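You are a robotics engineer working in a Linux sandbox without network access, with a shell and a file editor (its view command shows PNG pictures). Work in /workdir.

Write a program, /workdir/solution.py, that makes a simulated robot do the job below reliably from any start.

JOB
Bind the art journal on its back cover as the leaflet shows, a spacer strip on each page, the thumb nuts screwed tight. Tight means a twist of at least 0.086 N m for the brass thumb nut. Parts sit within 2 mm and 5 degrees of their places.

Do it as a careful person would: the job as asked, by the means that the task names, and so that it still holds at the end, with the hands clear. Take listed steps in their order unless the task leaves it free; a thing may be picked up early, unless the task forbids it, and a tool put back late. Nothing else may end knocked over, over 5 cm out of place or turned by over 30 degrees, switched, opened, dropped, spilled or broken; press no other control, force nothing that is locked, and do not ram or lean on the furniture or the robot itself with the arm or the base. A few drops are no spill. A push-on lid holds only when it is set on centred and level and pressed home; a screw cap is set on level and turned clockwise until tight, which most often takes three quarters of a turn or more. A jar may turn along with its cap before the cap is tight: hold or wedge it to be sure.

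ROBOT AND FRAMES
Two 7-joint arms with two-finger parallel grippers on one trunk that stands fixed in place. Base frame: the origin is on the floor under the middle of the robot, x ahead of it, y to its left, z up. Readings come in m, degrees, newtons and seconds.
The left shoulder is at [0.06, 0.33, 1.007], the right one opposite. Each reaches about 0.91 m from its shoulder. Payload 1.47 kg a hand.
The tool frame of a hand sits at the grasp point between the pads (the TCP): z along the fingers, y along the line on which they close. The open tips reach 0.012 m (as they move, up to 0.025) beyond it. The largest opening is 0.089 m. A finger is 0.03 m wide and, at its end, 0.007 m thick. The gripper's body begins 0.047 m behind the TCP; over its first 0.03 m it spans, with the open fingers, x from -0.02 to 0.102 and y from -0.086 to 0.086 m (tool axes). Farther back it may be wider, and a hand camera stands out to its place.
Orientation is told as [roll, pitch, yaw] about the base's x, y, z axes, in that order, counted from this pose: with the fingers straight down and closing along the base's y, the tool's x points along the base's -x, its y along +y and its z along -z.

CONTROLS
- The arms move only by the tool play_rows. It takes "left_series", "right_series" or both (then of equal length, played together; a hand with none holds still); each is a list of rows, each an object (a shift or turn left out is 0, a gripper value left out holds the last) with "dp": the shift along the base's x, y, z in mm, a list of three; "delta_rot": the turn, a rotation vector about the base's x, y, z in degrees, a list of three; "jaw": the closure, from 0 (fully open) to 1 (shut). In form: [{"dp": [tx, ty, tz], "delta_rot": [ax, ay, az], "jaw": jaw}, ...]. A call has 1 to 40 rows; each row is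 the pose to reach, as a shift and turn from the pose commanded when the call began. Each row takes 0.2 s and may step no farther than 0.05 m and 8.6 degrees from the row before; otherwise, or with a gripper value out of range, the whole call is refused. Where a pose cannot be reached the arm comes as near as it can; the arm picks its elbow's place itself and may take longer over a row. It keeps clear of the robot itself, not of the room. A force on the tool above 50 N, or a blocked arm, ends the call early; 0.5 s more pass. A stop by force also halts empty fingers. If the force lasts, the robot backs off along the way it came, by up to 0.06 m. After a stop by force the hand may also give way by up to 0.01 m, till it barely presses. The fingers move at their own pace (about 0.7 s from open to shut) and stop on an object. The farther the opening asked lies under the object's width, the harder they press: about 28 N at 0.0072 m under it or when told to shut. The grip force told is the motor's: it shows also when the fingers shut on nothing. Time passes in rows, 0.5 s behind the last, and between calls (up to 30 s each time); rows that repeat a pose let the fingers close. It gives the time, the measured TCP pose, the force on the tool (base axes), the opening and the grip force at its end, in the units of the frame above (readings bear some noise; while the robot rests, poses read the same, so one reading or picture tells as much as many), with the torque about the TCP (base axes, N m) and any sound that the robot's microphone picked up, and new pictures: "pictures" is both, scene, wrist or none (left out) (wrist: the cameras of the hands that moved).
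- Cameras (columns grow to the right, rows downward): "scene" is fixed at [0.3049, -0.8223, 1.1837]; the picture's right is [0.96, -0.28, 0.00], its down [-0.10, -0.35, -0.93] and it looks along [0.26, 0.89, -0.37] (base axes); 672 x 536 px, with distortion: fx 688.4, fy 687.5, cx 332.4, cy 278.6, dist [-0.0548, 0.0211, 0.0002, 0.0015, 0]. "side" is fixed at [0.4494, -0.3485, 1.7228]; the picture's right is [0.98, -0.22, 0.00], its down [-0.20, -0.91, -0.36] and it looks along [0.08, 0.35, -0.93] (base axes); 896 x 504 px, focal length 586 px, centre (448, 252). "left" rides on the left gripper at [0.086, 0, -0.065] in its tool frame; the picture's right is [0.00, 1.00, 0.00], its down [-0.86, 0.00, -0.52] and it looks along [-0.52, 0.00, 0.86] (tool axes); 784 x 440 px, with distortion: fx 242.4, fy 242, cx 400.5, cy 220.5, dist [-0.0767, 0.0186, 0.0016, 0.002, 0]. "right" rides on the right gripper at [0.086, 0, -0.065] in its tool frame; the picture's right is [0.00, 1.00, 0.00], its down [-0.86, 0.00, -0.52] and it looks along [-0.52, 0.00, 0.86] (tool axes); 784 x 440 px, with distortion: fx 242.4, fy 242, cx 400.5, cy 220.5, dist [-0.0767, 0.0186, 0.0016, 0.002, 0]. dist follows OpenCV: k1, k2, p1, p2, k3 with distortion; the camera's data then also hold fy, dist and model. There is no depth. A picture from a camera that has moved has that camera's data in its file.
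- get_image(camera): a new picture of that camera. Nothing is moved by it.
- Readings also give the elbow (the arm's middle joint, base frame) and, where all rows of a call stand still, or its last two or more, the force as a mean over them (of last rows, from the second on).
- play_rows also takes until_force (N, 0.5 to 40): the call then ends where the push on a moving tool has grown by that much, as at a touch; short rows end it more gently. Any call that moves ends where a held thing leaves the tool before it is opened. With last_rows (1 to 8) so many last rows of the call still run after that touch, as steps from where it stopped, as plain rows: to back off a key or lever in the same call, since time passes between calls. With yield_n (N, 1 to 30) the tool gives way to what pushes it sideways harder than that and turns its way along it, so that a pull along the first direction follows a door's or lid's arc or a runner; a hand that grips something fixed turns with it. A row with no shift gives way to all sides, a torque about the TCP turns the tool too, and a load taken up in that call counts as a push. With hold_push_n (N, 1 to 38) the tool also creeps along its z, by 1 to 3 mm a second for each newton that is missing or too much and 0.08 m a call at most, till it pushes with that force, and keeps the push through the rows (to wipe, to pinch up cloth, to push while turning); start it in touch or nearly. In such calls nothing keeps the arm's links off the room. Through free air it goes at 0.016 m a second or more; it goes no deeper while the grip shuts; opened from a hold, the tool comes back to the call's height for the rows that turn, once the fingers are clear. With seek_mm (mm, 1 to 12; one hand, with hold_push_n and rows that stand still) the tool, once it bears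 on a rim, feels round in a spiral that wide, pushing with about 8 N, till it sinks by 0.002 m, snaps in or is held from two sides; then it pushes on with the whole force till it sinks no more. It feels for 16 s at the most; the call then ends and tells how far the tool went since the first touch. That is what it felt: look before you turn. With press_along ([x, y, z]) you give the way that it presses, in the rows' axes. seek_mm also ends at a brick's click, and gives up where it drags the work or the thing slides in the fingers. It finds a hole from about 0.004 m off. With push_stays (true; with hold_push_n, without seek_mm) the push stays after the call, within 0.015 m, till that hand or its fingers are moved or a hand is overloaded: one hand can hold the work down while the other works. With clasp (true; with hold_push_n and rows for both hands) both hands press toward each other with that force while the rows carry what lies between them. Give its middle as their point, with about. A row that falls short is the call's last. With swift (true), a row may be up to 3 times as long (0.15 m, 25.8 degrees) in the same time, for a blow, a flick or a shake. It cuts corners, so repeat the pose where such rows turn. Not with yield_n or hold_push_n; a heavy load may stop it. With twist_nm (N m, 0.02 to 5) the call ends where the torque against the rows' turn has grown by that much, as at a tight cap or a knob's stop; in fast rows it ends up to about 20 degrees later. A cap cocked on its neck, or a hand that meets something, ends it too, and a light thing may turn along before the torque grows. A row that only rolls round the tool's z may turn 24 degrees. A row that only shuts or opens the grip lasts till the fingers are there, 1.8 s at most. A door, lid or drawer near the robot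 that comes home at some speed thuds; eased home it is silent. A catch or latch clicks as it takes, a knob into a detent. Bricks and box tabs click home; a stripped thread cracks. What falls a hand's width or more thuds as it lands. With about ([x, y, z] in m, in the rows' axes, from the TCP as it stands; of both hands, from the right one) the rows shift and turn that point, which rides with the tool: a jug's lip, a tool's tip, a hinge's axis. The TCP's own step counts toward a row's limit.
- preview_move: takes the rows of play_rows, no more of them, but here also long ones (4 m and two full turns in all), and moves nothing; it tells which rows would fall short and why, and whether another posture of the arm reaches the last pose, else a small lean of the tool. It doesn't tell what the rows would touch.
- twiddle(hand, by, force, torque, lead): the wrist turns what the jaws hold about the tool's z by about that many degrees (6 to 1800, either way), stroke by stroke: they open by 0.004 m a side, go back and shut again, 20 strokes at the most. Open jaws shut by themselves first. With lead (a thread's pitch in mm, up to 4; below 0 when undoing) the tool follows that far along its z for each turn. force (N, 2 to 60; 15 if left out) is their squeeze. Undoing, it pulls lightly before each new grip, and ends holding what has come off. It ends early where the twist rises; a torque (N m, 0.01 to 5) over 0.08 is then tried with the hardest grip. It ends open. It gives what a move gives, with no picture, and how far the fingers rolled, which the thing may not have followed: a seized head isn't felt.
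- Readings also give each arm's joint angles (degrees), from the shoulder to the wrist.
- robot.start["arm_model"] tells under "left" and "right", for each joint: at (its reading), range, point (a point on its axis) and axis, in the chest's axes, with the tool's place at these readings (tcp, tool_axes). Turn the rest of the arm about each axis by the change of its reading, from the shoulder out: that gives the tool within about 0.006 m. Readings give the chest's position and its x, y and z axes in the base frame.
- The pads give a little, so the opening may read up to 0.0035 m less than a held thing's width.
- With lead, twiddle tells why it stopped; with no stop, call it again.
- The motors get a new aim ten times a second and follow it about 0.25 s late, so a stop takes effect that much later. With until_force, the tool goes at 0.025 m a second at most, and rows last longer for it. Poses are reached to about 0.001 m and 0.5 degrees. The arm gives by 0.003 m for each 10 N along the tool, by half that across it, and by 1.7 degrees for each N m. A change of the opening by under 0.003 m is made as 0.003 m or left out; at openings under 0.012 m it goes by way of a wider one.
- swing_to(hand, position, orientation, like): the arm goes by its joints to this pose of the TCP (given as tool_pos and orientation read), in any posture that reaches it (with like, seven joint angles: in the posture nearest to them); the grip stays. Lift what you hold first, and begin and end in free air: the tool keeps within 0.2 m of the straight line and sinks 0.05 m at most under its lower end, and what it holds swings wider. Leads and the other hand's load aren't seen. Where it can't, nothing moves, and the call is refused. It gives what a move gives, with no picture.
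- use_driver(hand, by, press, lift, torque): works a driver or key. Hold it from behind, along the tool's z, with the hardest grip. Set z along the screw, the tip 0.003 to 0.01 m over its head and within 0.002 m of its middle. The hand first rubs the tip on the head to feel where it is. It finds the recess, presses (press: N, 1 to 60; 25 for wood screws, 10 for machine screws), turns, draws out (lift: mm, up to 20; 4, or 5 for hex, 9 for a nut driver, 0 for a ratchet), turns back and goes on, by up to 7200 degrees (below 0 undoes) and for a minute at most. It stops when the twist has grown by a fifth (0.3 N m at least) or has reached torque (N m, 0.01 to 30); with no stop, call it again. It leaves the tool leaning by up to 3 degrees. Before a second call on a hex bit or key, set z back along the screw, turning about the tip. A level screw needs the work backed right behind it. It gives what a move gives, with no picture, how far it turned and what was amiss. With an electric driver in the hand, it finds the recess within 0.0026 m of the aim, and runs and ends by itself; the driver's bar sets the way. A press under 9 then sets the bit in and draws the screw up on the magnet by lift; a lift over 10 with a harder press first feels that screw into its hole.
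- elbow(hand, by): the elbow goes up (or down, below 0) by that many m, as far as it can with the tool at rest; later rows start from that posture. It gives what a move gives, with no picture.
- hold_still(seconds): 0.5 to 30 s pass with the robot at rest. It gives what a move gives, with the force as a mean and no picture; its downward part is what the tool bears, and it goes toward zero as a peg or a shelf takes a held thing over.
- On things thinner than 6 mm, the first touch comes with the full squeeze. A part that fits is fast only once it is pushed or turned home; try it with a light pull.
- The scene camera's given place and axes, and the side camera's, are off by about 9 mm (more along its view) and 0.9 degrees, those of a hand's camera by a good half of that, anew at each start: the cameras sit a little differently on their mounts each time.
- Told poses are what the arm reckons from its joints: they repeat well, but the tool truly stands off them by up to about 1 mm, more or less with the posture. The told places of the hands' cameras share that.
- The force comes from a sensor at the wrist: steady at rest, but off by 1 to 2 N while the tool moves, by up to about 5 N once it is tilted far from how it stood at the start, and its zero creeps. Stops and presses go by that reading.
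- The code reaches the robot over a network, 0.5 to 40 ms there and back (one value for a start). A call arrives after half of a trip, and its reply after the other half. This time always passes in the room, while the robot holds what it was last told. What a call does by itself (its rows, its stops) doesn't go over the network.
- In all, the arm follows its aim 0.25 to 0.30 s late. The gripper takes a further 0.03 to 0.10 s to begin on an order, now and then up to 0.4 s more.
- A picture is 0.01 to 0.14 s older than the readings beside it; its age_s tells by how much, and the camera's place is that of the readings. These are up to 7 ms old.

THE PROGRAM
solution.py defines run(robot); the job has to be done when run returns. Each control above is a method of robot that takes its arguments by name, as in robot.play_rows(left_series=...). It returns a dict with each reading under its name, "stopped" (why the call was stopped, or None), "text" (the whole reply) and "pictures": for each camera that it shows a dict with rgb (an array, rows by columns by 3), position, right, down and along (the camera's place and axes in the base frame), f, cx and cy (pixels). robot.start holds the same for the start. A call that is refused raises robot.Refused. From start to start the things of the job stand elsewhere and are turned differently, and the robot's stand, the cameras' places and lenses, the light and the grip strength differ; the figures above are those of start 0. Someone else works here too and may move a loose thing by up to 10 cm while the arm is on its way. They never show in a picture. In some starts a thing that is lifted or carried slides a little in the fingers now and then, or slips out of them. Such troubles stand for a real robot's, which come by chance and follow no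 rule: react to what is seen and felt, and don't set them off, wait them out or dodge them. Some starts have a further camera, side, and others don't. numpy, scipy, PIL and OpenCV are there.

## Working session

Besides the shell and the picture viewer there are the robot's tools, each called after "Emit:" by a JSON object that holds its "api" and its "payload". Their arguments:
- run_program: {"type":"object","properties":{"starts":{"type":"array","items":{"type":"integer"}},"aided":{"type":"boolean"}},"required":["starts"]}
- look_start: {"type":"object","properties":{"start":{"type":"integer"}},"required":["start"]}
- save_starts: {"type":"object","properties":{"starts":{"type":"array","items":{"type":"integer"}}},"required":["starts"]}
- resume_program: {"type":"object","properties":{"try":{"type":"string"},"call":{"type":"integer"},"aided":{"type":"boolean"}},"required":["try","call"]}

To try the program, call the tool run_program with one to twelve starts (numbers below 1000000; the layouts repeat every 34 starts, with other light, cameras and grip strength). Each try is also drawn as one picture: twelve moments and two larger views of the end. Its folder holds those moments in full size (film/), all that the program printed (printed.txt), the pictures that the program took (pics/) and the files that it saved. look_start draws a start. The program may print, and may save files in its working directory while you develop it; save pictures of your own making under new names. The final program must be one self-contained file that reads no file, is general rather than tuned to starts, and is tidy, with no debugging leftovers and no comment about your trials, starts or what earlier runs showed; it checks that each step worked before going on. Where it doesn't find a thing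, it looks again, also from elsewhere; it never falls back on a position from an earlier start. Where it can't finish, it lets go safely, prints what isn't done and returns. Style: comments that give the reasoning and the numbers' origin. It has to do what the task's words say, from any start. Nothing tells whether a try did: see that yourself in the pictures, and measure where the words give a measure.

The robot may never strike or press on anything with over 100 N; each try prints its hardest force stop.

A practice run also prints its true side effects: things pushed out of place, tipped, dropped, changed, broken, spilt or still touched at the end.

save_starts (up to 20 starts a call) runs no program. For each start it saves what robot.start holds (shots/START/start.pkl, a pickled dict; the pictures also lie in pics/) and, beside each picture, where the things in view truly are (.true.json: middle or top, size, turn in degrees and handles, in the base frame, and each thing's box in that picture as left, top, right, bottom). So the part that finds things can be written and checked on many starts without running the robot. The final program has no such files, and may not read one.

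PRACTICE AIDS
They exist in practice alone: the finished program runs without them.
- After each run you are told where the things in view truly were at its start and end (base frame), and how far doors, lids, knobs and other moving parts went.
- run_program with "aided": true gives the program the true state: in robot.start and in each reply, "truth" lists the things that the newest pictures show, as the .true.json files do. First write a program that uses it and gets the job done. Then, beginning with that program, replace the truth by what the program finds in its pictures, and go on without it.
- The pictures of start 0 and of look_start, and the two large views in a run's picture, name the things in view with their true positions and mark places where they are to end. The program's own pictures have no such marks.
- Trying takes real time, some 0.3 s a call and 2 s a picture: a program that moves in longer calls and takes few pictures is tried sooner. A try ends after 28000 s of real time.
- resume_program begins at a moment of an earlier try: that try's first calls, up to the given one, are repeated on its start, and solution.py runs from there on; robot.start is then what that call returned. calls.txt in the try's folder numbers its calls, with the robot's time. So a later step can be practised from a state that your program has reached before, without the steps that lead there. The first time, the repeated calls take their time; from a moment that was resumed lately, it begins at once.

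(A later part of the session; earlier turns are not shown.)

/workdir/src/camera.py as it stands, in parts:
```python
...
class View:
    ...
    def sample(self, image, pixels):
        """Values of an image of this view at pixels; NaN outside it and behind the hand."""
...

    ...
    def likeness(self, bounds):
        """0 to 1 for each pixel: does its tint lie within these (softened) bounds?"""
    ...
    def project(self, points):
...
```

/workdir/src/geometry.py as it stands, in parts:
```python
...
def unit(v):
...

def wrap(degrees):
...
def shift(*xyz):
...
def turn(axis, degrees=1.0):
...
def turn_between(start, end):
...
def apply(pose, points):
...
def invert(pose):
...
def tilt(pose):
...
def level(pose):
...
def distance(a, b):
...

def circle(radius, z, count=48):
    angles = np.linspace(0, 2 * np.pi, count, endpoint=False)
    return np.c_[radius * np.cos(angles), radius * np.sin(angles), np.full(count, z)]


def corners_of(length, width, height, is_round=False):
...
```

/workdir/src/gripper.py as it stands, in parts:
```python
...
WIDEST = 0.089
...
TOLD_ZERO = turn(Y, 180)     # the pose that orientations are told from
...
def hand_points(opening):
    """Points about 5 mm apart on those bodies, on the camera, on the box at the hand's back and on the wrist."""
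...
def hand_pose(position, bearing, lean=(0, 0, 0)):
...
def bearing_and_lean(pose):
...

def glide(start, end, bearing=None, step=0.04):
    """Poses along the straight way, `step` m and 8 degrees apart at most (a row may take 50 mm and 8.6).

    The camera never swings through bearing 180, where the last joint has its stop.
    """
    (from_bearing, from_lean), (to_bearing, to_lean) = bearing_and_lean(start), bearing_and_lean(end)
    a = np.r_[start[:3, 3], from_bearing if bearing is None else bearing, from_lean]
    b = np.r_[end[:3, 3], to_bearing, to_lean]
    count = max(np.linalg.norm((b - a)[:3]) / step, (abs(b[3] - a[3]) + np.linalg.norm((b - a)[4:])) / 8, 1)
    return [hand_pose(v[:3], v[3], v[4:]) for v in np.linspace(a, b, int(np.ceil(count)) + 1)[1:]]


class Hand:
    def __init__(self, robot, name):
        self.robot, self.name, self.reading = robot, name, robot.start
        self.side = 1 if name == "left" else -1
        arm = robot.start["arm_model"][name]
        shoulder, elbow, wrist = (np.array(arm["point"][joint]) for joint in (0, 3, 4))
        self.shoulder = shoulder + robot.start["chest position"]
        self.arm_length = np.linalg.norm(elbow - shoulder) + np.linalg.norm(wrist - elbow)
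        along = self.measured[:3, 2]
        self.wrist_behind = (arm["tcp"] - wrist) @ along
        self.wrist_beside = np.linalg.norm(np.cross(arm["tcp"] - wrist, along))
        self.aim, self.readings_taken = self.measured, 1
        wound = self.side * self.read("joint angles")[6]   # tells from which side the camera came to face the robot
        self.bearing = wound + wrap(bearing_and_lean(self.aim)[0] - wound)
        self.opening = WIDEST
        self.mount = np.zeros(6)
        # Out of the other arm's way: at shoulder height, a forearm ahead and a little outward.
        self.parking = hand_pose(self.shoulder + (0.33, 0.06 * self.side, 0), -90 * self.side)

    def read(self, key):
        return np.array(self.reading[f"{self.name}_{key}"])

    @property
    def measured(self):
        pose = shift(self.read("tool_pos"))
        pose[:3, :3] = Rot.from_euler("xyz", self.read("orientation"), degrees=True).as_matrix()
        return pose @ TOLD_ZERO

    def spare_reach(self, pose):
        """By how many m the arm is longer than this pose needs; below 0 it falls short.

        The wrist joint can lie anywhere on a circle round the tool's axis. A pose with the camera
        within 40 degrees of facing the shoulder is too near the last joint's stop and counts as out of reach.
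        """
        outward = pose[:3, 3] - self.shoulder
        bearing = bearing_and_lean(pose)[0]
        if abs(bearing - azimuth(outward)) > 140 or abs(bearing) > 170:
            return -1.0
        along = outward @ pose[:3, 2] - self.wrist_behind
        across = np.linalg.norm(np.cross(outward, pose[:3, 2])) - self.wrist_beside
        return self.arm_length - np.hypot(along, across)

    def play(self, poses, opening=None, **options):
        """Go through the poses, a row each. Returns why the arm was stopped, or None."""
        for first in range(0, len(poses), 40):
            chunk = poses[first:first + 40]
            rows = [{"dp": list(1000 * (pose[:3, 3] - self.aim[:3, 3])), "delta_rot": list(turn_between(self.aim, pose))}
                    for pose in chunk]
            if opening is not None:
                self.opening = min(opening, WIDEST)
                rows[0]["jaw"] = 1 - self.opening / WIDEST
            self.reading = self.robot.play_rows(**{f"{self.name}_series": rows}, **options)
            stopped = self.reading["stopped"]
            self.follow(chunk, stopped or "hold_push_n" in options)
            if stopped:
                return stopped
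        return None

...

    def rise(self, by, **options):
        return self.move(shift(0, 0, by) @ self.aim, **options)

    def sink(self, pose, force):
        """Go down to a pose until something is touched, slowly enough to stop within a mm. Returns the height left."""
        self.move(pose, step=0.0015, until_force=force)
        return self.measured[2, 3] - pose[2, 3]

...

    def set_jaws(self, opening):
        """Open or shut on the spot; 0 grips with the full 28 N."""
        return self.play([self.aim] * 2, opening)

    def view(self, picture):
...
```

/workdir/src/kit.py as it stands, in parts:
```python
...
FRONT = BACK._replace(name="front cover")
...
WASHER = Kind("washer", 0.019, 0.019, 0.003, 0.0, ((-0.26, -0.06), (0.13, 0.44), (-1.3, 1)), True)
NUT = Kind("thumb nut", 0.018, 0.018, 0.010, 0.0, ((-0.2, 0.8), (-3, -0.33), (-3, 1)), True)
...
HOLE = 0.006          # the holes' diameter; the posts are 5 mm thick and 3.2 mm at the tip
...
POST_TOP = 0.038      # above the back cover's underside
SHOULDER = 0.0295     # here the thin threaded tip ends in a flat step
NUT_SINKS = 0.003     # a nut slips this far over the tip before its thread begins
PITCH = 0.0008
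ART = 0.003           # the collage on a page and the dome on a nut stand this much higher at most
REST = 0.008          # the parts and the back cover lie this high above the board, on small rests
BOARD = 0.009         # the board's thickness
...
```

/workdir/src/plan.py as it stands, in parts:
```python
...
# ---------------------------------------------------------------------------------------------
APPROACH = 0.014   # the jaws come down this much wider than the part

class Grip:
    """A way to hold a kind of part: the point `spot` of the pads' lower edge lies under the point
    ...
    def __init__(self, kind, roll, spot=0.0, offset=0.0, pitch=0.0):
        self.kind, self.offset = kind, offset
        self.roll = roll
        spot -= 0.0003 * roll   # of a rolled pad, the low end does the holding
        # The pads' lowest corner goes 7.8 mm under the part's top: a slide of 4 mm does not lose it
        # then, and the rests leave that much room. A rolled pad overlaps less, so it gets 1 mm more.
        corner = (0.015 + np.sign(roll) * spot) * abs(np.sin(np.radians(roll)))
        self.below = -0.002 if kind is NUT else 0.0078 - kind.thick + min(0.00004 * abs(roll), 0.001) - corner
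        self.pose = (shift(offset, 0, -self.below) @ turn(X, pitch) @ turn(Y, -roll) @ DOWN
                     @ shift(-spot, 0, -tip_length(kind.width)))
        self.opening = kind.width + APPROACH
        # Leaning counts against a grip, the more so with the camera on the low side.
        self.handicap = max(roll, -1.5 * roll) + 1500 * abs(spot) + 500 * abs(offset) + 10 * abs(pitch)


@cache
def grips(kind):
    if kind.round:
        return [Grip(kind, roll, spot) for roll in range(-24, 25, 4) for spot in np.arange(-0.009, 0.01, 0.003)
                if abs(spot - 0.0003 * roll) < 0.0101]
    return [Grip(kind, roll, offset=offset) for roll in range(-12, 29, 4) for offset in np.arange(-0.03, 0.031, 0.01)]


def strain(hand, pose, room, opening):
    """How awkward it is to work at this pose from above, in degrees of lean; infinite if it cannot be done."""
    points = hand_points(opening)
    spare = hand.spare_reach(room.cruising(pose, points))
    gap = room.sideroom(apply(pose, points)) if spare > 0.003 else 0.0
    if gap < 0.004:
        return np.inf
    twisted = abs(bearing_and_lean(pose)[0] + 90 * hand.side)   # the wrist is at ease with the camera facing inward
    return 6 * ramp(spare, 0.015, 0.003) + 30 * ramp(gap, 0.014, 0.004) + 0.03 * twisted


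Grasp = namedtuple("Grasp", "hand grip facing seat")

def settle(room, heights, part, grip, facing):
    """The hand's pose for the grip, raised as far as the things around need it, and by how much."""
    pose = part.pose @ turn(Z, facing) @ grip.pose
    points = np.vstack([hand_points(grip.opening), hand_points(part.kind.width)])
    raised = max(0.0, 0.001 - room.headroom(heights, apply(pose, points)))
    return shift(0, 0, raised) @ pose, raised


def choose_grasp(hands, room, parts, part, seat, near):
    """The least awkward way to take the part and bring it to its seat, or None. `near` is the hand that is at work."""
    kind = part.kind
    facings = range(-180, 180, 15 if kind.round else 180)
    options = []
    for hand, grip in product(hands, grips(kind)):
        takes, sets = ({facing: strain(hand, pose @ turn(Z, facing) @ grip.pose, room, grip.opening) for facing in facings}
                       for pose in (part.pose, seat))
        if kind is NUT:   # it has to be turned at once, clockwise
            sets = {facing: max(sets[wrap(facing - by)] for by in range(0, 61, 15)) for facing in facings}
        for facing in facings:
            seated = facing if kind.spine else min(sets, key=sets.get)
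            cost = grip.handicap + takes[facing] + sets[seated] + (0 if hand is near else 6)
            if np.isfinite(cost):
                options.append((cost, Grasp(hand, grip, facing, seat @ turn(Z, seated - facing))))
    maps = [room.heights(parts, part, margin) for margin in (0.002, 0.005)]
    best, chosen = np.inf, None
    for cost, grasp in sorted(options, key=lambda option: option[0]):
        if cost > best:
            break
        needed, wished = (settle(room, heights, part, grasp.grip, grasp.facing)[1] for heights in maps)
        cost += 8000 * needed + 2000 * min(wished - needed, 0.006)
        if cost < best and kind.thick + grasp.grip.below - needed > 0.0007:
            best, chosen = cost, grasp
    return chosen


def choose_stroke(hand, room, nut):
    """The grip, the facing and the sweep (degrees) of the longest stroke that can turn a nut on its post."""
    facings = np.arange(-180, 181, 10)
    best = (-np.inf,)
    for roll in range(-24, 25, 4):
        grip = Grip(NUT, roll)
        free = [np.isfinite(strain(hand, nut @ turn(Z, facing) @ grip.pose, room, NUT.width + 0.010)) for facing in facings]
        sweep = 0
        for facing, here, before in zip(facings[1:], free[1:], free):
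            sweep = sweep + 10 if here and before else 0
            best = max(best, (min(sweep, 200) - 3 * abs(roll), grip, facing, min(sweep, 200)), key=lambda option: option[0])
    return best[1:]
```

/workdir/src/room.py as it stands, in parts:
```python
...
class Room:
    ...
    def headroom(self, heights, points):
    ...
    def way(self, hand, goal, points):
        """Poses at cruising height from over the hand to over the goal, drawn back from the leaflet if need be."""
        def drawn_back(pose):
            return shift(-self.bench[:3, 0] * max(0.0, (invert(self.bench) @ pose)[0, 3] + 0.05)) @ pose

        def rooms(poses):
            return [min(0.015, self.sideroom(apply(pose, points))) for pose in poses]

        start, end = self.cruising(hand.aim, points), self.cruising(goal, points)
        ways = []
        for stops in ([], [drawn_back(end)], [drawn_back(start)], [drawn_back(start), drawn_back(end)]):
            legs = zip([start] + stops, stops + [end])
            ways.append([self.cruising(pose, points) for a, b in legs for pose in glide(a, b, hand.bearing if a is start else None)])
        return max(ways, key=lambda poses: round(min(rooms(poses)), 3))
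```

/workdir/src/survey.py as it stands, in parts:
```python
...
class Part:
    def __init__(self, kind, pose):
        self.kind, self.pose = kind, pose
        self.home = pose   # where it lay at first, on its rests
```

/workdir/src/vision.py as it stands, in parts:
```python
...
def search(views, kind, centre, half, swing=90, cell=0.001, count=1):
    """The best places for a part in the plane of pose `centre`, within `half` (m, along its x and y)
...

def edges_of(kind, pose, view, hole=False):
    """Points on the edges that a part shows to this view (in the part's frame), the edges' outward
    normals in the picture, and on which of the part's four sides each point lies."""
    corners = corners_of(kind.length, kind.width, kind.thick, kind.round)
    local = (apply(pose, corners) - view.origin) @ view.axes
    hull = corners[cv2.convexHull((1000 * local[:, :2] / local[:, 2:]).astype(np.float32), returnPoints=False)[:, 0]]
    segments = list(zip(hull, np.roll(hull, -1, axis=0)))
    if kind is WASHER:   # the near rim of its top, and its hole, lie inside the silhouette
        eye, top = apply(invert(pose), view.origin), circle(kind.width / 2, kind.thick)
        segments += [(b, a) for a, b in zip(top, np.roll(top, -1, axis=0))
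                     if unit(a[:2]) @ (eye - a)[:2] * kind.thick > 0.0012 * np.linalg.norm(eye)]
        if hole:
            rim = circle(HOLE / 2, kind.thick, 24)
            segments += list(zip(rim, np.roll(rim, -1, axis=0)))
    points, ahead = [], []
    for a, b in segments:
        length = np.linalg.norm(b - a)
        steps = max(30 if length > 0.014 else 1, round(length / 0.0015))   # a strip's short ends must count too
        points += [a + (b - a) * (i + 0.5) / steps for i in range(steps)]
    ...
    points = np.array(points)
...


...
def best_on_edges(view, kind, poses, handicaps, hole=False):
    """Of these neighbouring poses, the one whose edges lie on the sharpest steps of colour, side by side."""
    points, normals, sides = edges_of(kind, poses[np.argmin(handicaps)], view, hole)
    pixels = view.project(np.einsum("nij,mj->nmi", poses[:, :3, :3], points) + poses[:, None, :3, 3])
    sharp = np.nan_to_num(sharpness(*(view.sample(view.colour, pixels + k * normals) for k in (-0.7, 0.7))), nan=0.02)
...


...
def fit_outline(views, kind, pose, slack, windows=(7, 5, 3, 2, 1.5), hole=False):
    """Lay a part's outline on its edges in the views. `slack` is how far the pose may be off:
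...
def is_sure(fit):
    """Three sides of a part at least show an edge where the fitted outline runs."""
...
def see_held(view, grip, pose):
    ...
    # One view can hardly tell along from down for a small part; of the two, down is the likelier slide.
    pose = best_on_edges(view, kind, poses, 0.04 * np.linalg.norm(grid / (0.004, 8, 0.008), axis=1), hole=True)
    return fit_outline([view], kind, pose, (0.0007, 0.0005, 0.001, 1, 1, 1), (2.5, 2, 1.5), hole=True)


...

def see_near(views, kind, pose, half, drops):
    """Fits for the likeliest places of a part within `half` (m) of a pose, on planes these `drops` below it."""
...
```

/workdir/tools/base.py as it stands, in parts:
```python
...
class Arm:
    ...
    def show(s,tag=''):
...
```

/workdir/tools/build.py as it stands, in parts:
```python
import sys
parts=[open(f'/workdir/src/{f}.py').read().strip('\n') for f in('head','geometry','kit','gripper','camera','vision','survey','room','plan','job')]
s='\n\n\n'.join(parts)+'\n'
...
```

```bash
cd /workdir && cp -r src src_v1 && python3 - <<'E'
import re
def sub(f,a,b,n=1):
    s=open(f'src/{f}.py').read();assert s.count(a)>=1,(f,a);open(f'src/{f}.py','w').write(s.replace(a,b) if n==0 else s.replace(a,b,n))
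def between(f,a,b,new):
    s=open(f'src/{f}.py').read();i=s.index(a);j=s.index(b,i) if b else len(s);open(f'src/{f}.py','w').write(s[:i]+new+s[j:])
sub('kit','NUT_SINKS =','CHAMFER = 0.00045     # on a washer\'s rim\nNUT_SINKS =')
sub('geometry','def circle(','''def placed(poses, points):
    """The points under each of many poses."""
    return np.einsum("nij,mj->nmi", poses[:, :3, :3], points) + poses[:, None, :3, 3]


def circle(''')
# ---- gripper
between('gripper','def glide(','class Hand:','''def glide(start, end, step=0.04):
    """Poses along the straight way, `step` m and 8 degrees apart at most (a row may take 50 mm and 8.6).

    The camera never swings through bearing 180, where the last joint has its stop.
    """
    a, b = (np.r_[pose[:3, 3], np.hstack(bearing_and_lean(pose))] for pose in (start, end))
    count = max(np.linalg.norm((b - a)[:3]) / step, (abs(b[3] - a[3]) + np.linalg.norm((b - a)[4:])) / 8, 1)
    return [hand_pose(v[:3], v[3], v[4:]) for v in np.linspace(a, b, int(np.ceil(count)) + 1)[1:]]


''')
between('gripper','        wound = self.side','    def read(','''        self.opening = WIDEST
        self.mount = np.zeros(6)
        # Out of the other arm's way: at shoulder height, a forearm ahead and a little outward.
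        self.parking = hand_pose(self.shoulder + (0.45, 0.16 * self.side, 0), -90 * self.side)

''')
sub('gripper','    def spare_reach(','''    @property
    def bearing(self):
        return bearing_and_lean(self.aim)[0]

    def holds(self, kind):
        """Whether the shut jaws stand as wide as this part; the pads give by up to 3.5 mm."""
        return self.opening == 0 and -0.0035 < self.read("gripper_width") - kind.width < 0.002

    def unfold(self):
        """Go to the parking place with the elbow up and the joints in the middle of their ranges.
        From a posture with the elbow out, the first joint meets its stop on the way across the bench."""
        angles = Rot.from_matrix((self.parking @ TOLD_ZERO)[:3, :3]).as_euler("xyz", degrees=True)
        self.reading = self.robot.swing_to(hand=self.name, position=list(self.parking[:3, 3]), orientation=list(angles),
                                           like=[0, 0, 0, 100, 0, 80, -90])
        self.follow(self.parking, self.reading["stopped"])

    def spare_reach(''')
between('gripper','            stopped = self.reading["stopped"]','    def rise(','''            self.follow(chunk[-1], self.reading["stopped"])
            if self.reading["stopped"] or distance(self.aim, chunk[-1]) > 0.01:
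                return self.reading["stopped"] or "it fell short"
        return None

    def follow(self, goal, stopped):
        """Keep track of the commanded pose, which the rows count from and no reading tells.

        A move ends some 0.4 mm off it at random, so readings are averaged in; where the robot
        itself has changed the aim, the average starts anew.
        """
        measured = self.measured
        off, turned = measured[:3, 3] - goal[:3, 3], turn_between(goal, measured)
        astray = stopped or np.linalg.norm(off) > 0.0025 or np.linalg.norm(turned) > 1.5
        self.readings_taken = 1 if astray else min(self.readings_taken + 1, 8)
        self.aim = turn(turned / self.readings_taken) @ goal
        self.aim[:3, 3] = goal[:3, 3] + off / self.readings_taken

    def move(self, pose, opening=None, step=0.04, **options):
        return self.play(glide(self.aim, pose, step), opening, **options)

''')
between('gripper','    def sink(','    def set_jaws','''    def sink(self, pose):
        """Go down to a pose until something is touched, slowly enough to stop within a mm. Returns the height left."""
        self.move(pose, step=0.0015, until_force=3)
        return self.measured[2, 3] - pose[2, 3]

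    def rub(self, touch, radius):
        """Spiral out from a pose in light touch and in again, to find a hole. The arm gives 0.3 mm for
        each N, so this presses with 3 to 5 N. A slight twisting, out of step with the circles, lines up two holes."""
        poses = []
        for row, out in enumerate(1 - abs(np.linspace(-0.9, 1, 40))):
            aside = radius * out * np.array([np.cos(0.9 * row), np.sin(0.9 * row)])
            pose = turn(Z, 0.8 * out * np.sin(1.45 * row)) @ touch
            pose[:3, 3] = touch[:3, 3] + (*aside, -0.0009 - 0.0007 * out)
            poses.append(pose)
        self.play(poses, until_force=9)

    def ease_down(self, goal, height, enough, radius, tries):
        """From a touch `height` above the goal, rub and sink until less than `enough` is left. Returns what is left."""
        touch = shift(0, 0, height) @ goal
        for _ in range(tries):
            if height > enough:
                self.rub(touch, radius)
                height = self.sink(goal)
        return height

''')
sub('room','glide(a, b, hand.bearing if a is start else None)','glide(a, b)')
# ---- vision
between('vision','def edges_of(','    points, ahead = [], []','''def edges_of(kind, pose, view):
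    """Points on the edges that a part shows to this view (in the part's frame), the edges' outward
    normals in the picture, and on which of the part's four sides each point lies."""
    corners = corners_of(kind.length, kind.width, kind.thick, kind.round)
    if kind is WASHER:
        corners = np.vstack([circle(kind.width / 2 - inset, z) for inset, z in
                             ((CHAMFER, 0), (0, CHAMFER), (0, kind.thick - CHAMFER), (CHAMFER, kind.thick))])
    local = (apply(pose, corners) - view.origin) @ view.axes
    hull = corners[cv2.convexHull((1000 * local[:, :2] / local[:, 2:]).astype(np.float32), returnPoints=False)[:, 0]]
    loops = [hull, circle(HOLE / 2, kind.thick, 24)] if kind is WASHER else [hull]
    segments = [ends for loop in loops for ends in zip(loop, np.roll(loop, -1, axis=0))]
''')
sub('vision',', hole=False','',0);sub('vision',', hole=True','',0);sub('vision',', view, hole)',', view)',0)
sub('vision','np.einsum("nij,mj->nmi", poses[:, :3, :3], points) + poses[:, None, :3, 3]','placed(poses, points)')
between('vision','def see_near(',None,'''def see_near(views, kind, pose):
    """The part, if it lies about where this pose says; else None."""
    score, place = search(views, kind, pose, (max(kind.length / 4, 0.008), 0.008), swing=9)[0]
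    fit = fit_outline(views, kind, place, (0.003, 0.003, 0.002, 0.7, 0.7, 2))
    return fit.pose if score > 0.25 and is_sure(fit) else None


def outline(kind, grown):
    """48 points round a part at half its height, on an outline grown by so much."""
    if kind.round:
        return circle(kind.width / 2 + grown, kind.thick / 2)
    square = circle(1, 0) / abs(circle(1, 0)).max(axis=1, keepdims=True)
    return square * (kind.length / 2 + grown, kind.width / 2 + grown, 0) + kind.thick / 2 * Z


def lean_to_fit(views, kind, pose):
    """From a level guess, shift and tilt a part until its tint shows within its outline and not round it.
    Each round draws poses round the best tenth of the last. Returns the score, as of search(), and the pose."""
    grown = np.array([-0.005, -0.0025, -0.0007, 0.0018, 0.003, 0.005])
    points, weights = np.vstack([outline(kind, by) for by in grown]), np.repeat(-np.sign(grown), 48) / (48 * len(grown))
    random = np.random.default_rng(0)
    mean, spread = np.zeros(6), np.diag([0.007, 0.007, 0.007, 20, 15, 6]) ** 2
    for _ in range(14):
        drawn = random.multivariate_normal(mean, spread, 300)
        poses = np.array([pose @ shift(x[:3]) @ turn(x[3:] * (1, 1, not kind.round)) for x in drawn])
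        shown = [2 * view.sample(view.likeness(kind.tint), view.project(placed(poses, points))) - 1 for view in views]
        scores = np.nan_to_num(shown).mean(axis=0) @ weights
        best = drawn[np.argsort(scores)[-30:]]
        mean, spread = best.mean(axis=0), 0.8 * np.cov(best.T) + 0.3 * spread
    return scores.max(), poses[scores.argmax()]


def see_astray(views, kind, around, others):
    """A part that was dropped or moved, within 12 cm of the level pose `around` at the height of the
    rests: it may lie on the table, on other parts or against the posts. None if it does not show."""
    def is_other(pose):
        return any(other.kind.tint == kind.tint and distance(other.pose, pose) < 0.004 for other in others)

    heights = np.arange(-REST - BOARD, POST_TOP, BOARD)
    hits = [hit for z in heights for hit in search(views, kind, around @ shift(0, 0, z), (0.12, 0.12), cell=0.002, count=3)]
    hits = [hit for hit in sorted(hits, key=lambda hit: -hit[0]) if not any(
        other.kind.tint == kind.tint and distance(level(other.pose), shift(*hit[1][:2, 3], other.pose[2, 3])) < 0.008
        for other in others if other.pose[2, 3] - hit[1][2, 3] > -0.012 and kind is not FRONT)]
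    for score, pose in sorted((lean_to_fit(views, kind, pose) for _, pose in hits[:6]), key=lambda hit: -hit[0]):
        fit = fit_outline(views, kind, pose, (0.002, 0.002, 0.002, 4, 4, 2), (5, 3, 2, 1.5))
        if score > 0.25 and is_sure(fit) and not is_other(fit.pose):
            return fit.pose
    return None
''')
sub('survey','''on its rests
''','''on its rests
        self.lost = False  # if so, the pose is only where it was last known to be
        self.missed = []   # poses in which a hand failed to get hold of it
''')
# ---- plan
sub('plan','''        self.opening = kind.width + APPROACH
''','''        self.opening = kind.width + APPROACH
        self.overlap = kind.thick + self.below - kind.width / 2 * abs(np.sin(np.radians(pitch)))
''')
between('plan','@cache\ndef grips','def strain(','''@cache
def grips(kind, pitches):
    if kind.round:
        return [Grip(kind, roll, spot) for roll in range(-24, 37, 4) for spot in np.arange(-0.009, 0.013, 0.003)
                if abs(spot - 0.0003 * roll) < 0.0101]
    offsets = [offset for offset in np.linspace(-0.03, 0.03, 7) if abs(offset) < 0.26 * kind.length]
    return [Grip(kind, roll, 0.0, offset, pitch) for roll in range(-12, 45, 4) for offset in offsets for pitch in pitches]


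def as_gripped(part):
    """The shape and pose that a part has for the pads. Of a sheet that lies aslant they meet the outermost
    edges, as of a narrower one at the height of its lower edge; a washer they take by its level diameter."""
    kind, pose = part.kind, part.pose
    if tilt(pose) < ASLANT:
        return kind, level(pose)
    along = unit(pose[:3, 2] * (1, 1, 0)) if kind.round else pose[:3, 0]
    across = unit(np.cross(Z, along))
    frame = shift(apply(pose, kind.thick / 2 * Z))
    frame[:3, :3] = np.transpose([along, across, np.cross(along, across)])
    if kind.round:
        return kind._replace(round=False), frame @ shift(0, 0, -kind.thick / 2)
    _, side, low = apply(invert(frame) @ pose, corners_of(kind.length, kind.width, kind.thick)).min(axis=0)
    return kind._replace(width=round(-2 * side, 3)), frame @ shift(0, 0, low)


''')
sub('plan','APPROACH = 0.014 ','ASLANT = 3.0       # degrees; a part that tilts more is first laid flat\nAPPROACH = 0.014 ')
between('plan','def settle(','def choose_stroke','''def settle(room, heights, part, grip, facing):
    """The hand's pose for the grip, raised as far as the things around need it, and by how much."""
    pose = as_gripped(part)[1] @ turn(Z, facing) @ grip.pose
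    points = np.vstack([hand_points(grip.opening), hand_points(grip.kind.width)])
    raised = max(0.0, 0.001 - room.headroom(heights, apply(pose, points)))
    return shift(0, 0, raised) @ pose, raised


def choose_grasp(hands, room, parts, part, seat, near, pitches=(0,)):
    """The least awkward way to take the part and bring it to its seat, or None. `near` is the hand that is at work."""
    kind, lying = as_gripped(part)
    facings = range(-180, 180, 15 if kind.round else 180)
    options = []
    for hand, grip in product(hands, grips(kind, pitches)):
        takes, sets = ({facing: strain(hand, pose @ turn(Z, facing) @ grip.pose, room, grip.opening) for facing in facings}
                       for pose in (lying, seat))
        if kind is NUT:   # it has to be turned at once, clockwise
            sets = {facing: max(sets[wrap(facing - by)] for by in range(0, 61, 15)) for facing in facings}
        for facing in facings:
            seated = facing if kind.spine and len(pitches) == 1 else min(sets, key=sets.get)
            cost = grip.handicap + takes[facing] + sets[seated] + (0 if hand is near else 6)
            if np.isfinite(cost):
                options.append((cost, Grasp(hand, grip, facing, seat @ turn(Z, seated - facing))))
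    maps = [room.heights(parts, part, margin) for margin in (0.002, 0.005)]
    best, chosen = np.inf, None
    for cost, grasp in sorted(options, key=lambda option: option[0]):
        if cost > best:
            break
        (pose, needed), (_, wished) = (settle(room, heights, part, grasp.grip, grasp.facing) for heights in maps)
        cost += 8000 * needed + 2000 * min(wished - needed, 0.006)
        cost += 40 * sum(distance(pose, miss) < 0.012 and pose[:3, 1] @ miss[:3, 1] > 0.85 for miss in part.missed)
        # The map takes a page to be as high as its collage all over, so the pads may get that much lower.
        if cost < best and grasp.grip.overlap - needed > -ART:
            best, chosen = cost + 100 * (grasp.grip.overlap - needed < 0.0007), grasp
    return chosen


''')
E
cat /tmp/t2.py
```

```text
exec(open('/workdir/tools/lib.py').read())
sys.path.insert(0,'/workdir/tools');from lay import layout
class Rb: pass
info,V=views(0);M=mounts();b0=shift(info['B']-[0,0,.003]);spots=np.vstack([M[0,n][1] for n in('left','right')])
R0=Room(V,b0,find_leaflet(spots,b0));L0=invert(b0)@R0.leaflet
def world(s):
    B,nuts,g=layout(s);rb=Rb();rb.start=pickle.load(open(f'/workdir/shots/{s}/start.pkl','rb'))
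    hands=[Hand(rb,'right'),Hand(rb,'left')]
    import copy;R=copy.copy(R0);R.bench=shift(*B,.757);R.leaflet=R.bench@L0
    P=lambda k,x,y,z=0:Part(k,R.bench@shift(x/1e3,y/1e3,z)@turn(Z,-90))
    parts=[P(BACK,0,0),P(BLUE,-106,236),P(STRIP,-76,76),P(YELLOW,-22,-236),P(STRIP,-76,-76),P(GREEN,62,236),P(STRIP,-120,76),P(PINK,-22,236),P(STRIP,-120,-76),P(FRONT,62,-236),P(WASHER,-106,-205),P(WASHER,-106,-265)]+[Part(NUT,tpose(n)) for n in nuts]
    return hands,R,parts
if __name__=='__main__':
  for s in map(int,sys.argv[1:]):
    hands,R,parts=world(s);near=hands[1];z=.003;out=[];t0=time.time()
    for i,p in enumerate(parts[1:]):
        x=0 if not p.kind.round else POSTS[i%2]
        seat=parts[0].pose@shift(x,BACK.spine-p.kind.spine,z)
        g=choose_grasp(hands,R,parts,p,seat,near)
        if g is None: out.append(p.kind.name[:3]+':NONE')
        else:
            near=g.hand;pose,raised=settle(R,R.heights(parts,p,.002),p,g.grip,g.facing)
            roll=np.degrees(np.arcsin(g.grip.pose[2,0]))
            out.append('%s:%s r%d'%(p.kind.name[:3],g.hand.name[0],round(roll))+(' o%d'%round(g.grip.offset*1e3) if abs(g.grip.offset)>1e-4 else '')+(' b%d>%d h%d'%(bearing_and_lean(pose)[0],bearing_and_lean(g.seat@turn(Z,g.facing)@g.grip.pose)[0],g.grip.handicap) if p.kind is NUT else '')+(' UP%.1f'%(raised*1e3) if raised>0 else ''))
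        p.pose=seat
        if not p.kind.round or i==10: z+=p.kind.thick
    print(s,'|'.join(out),round(time.time()-t0))
```

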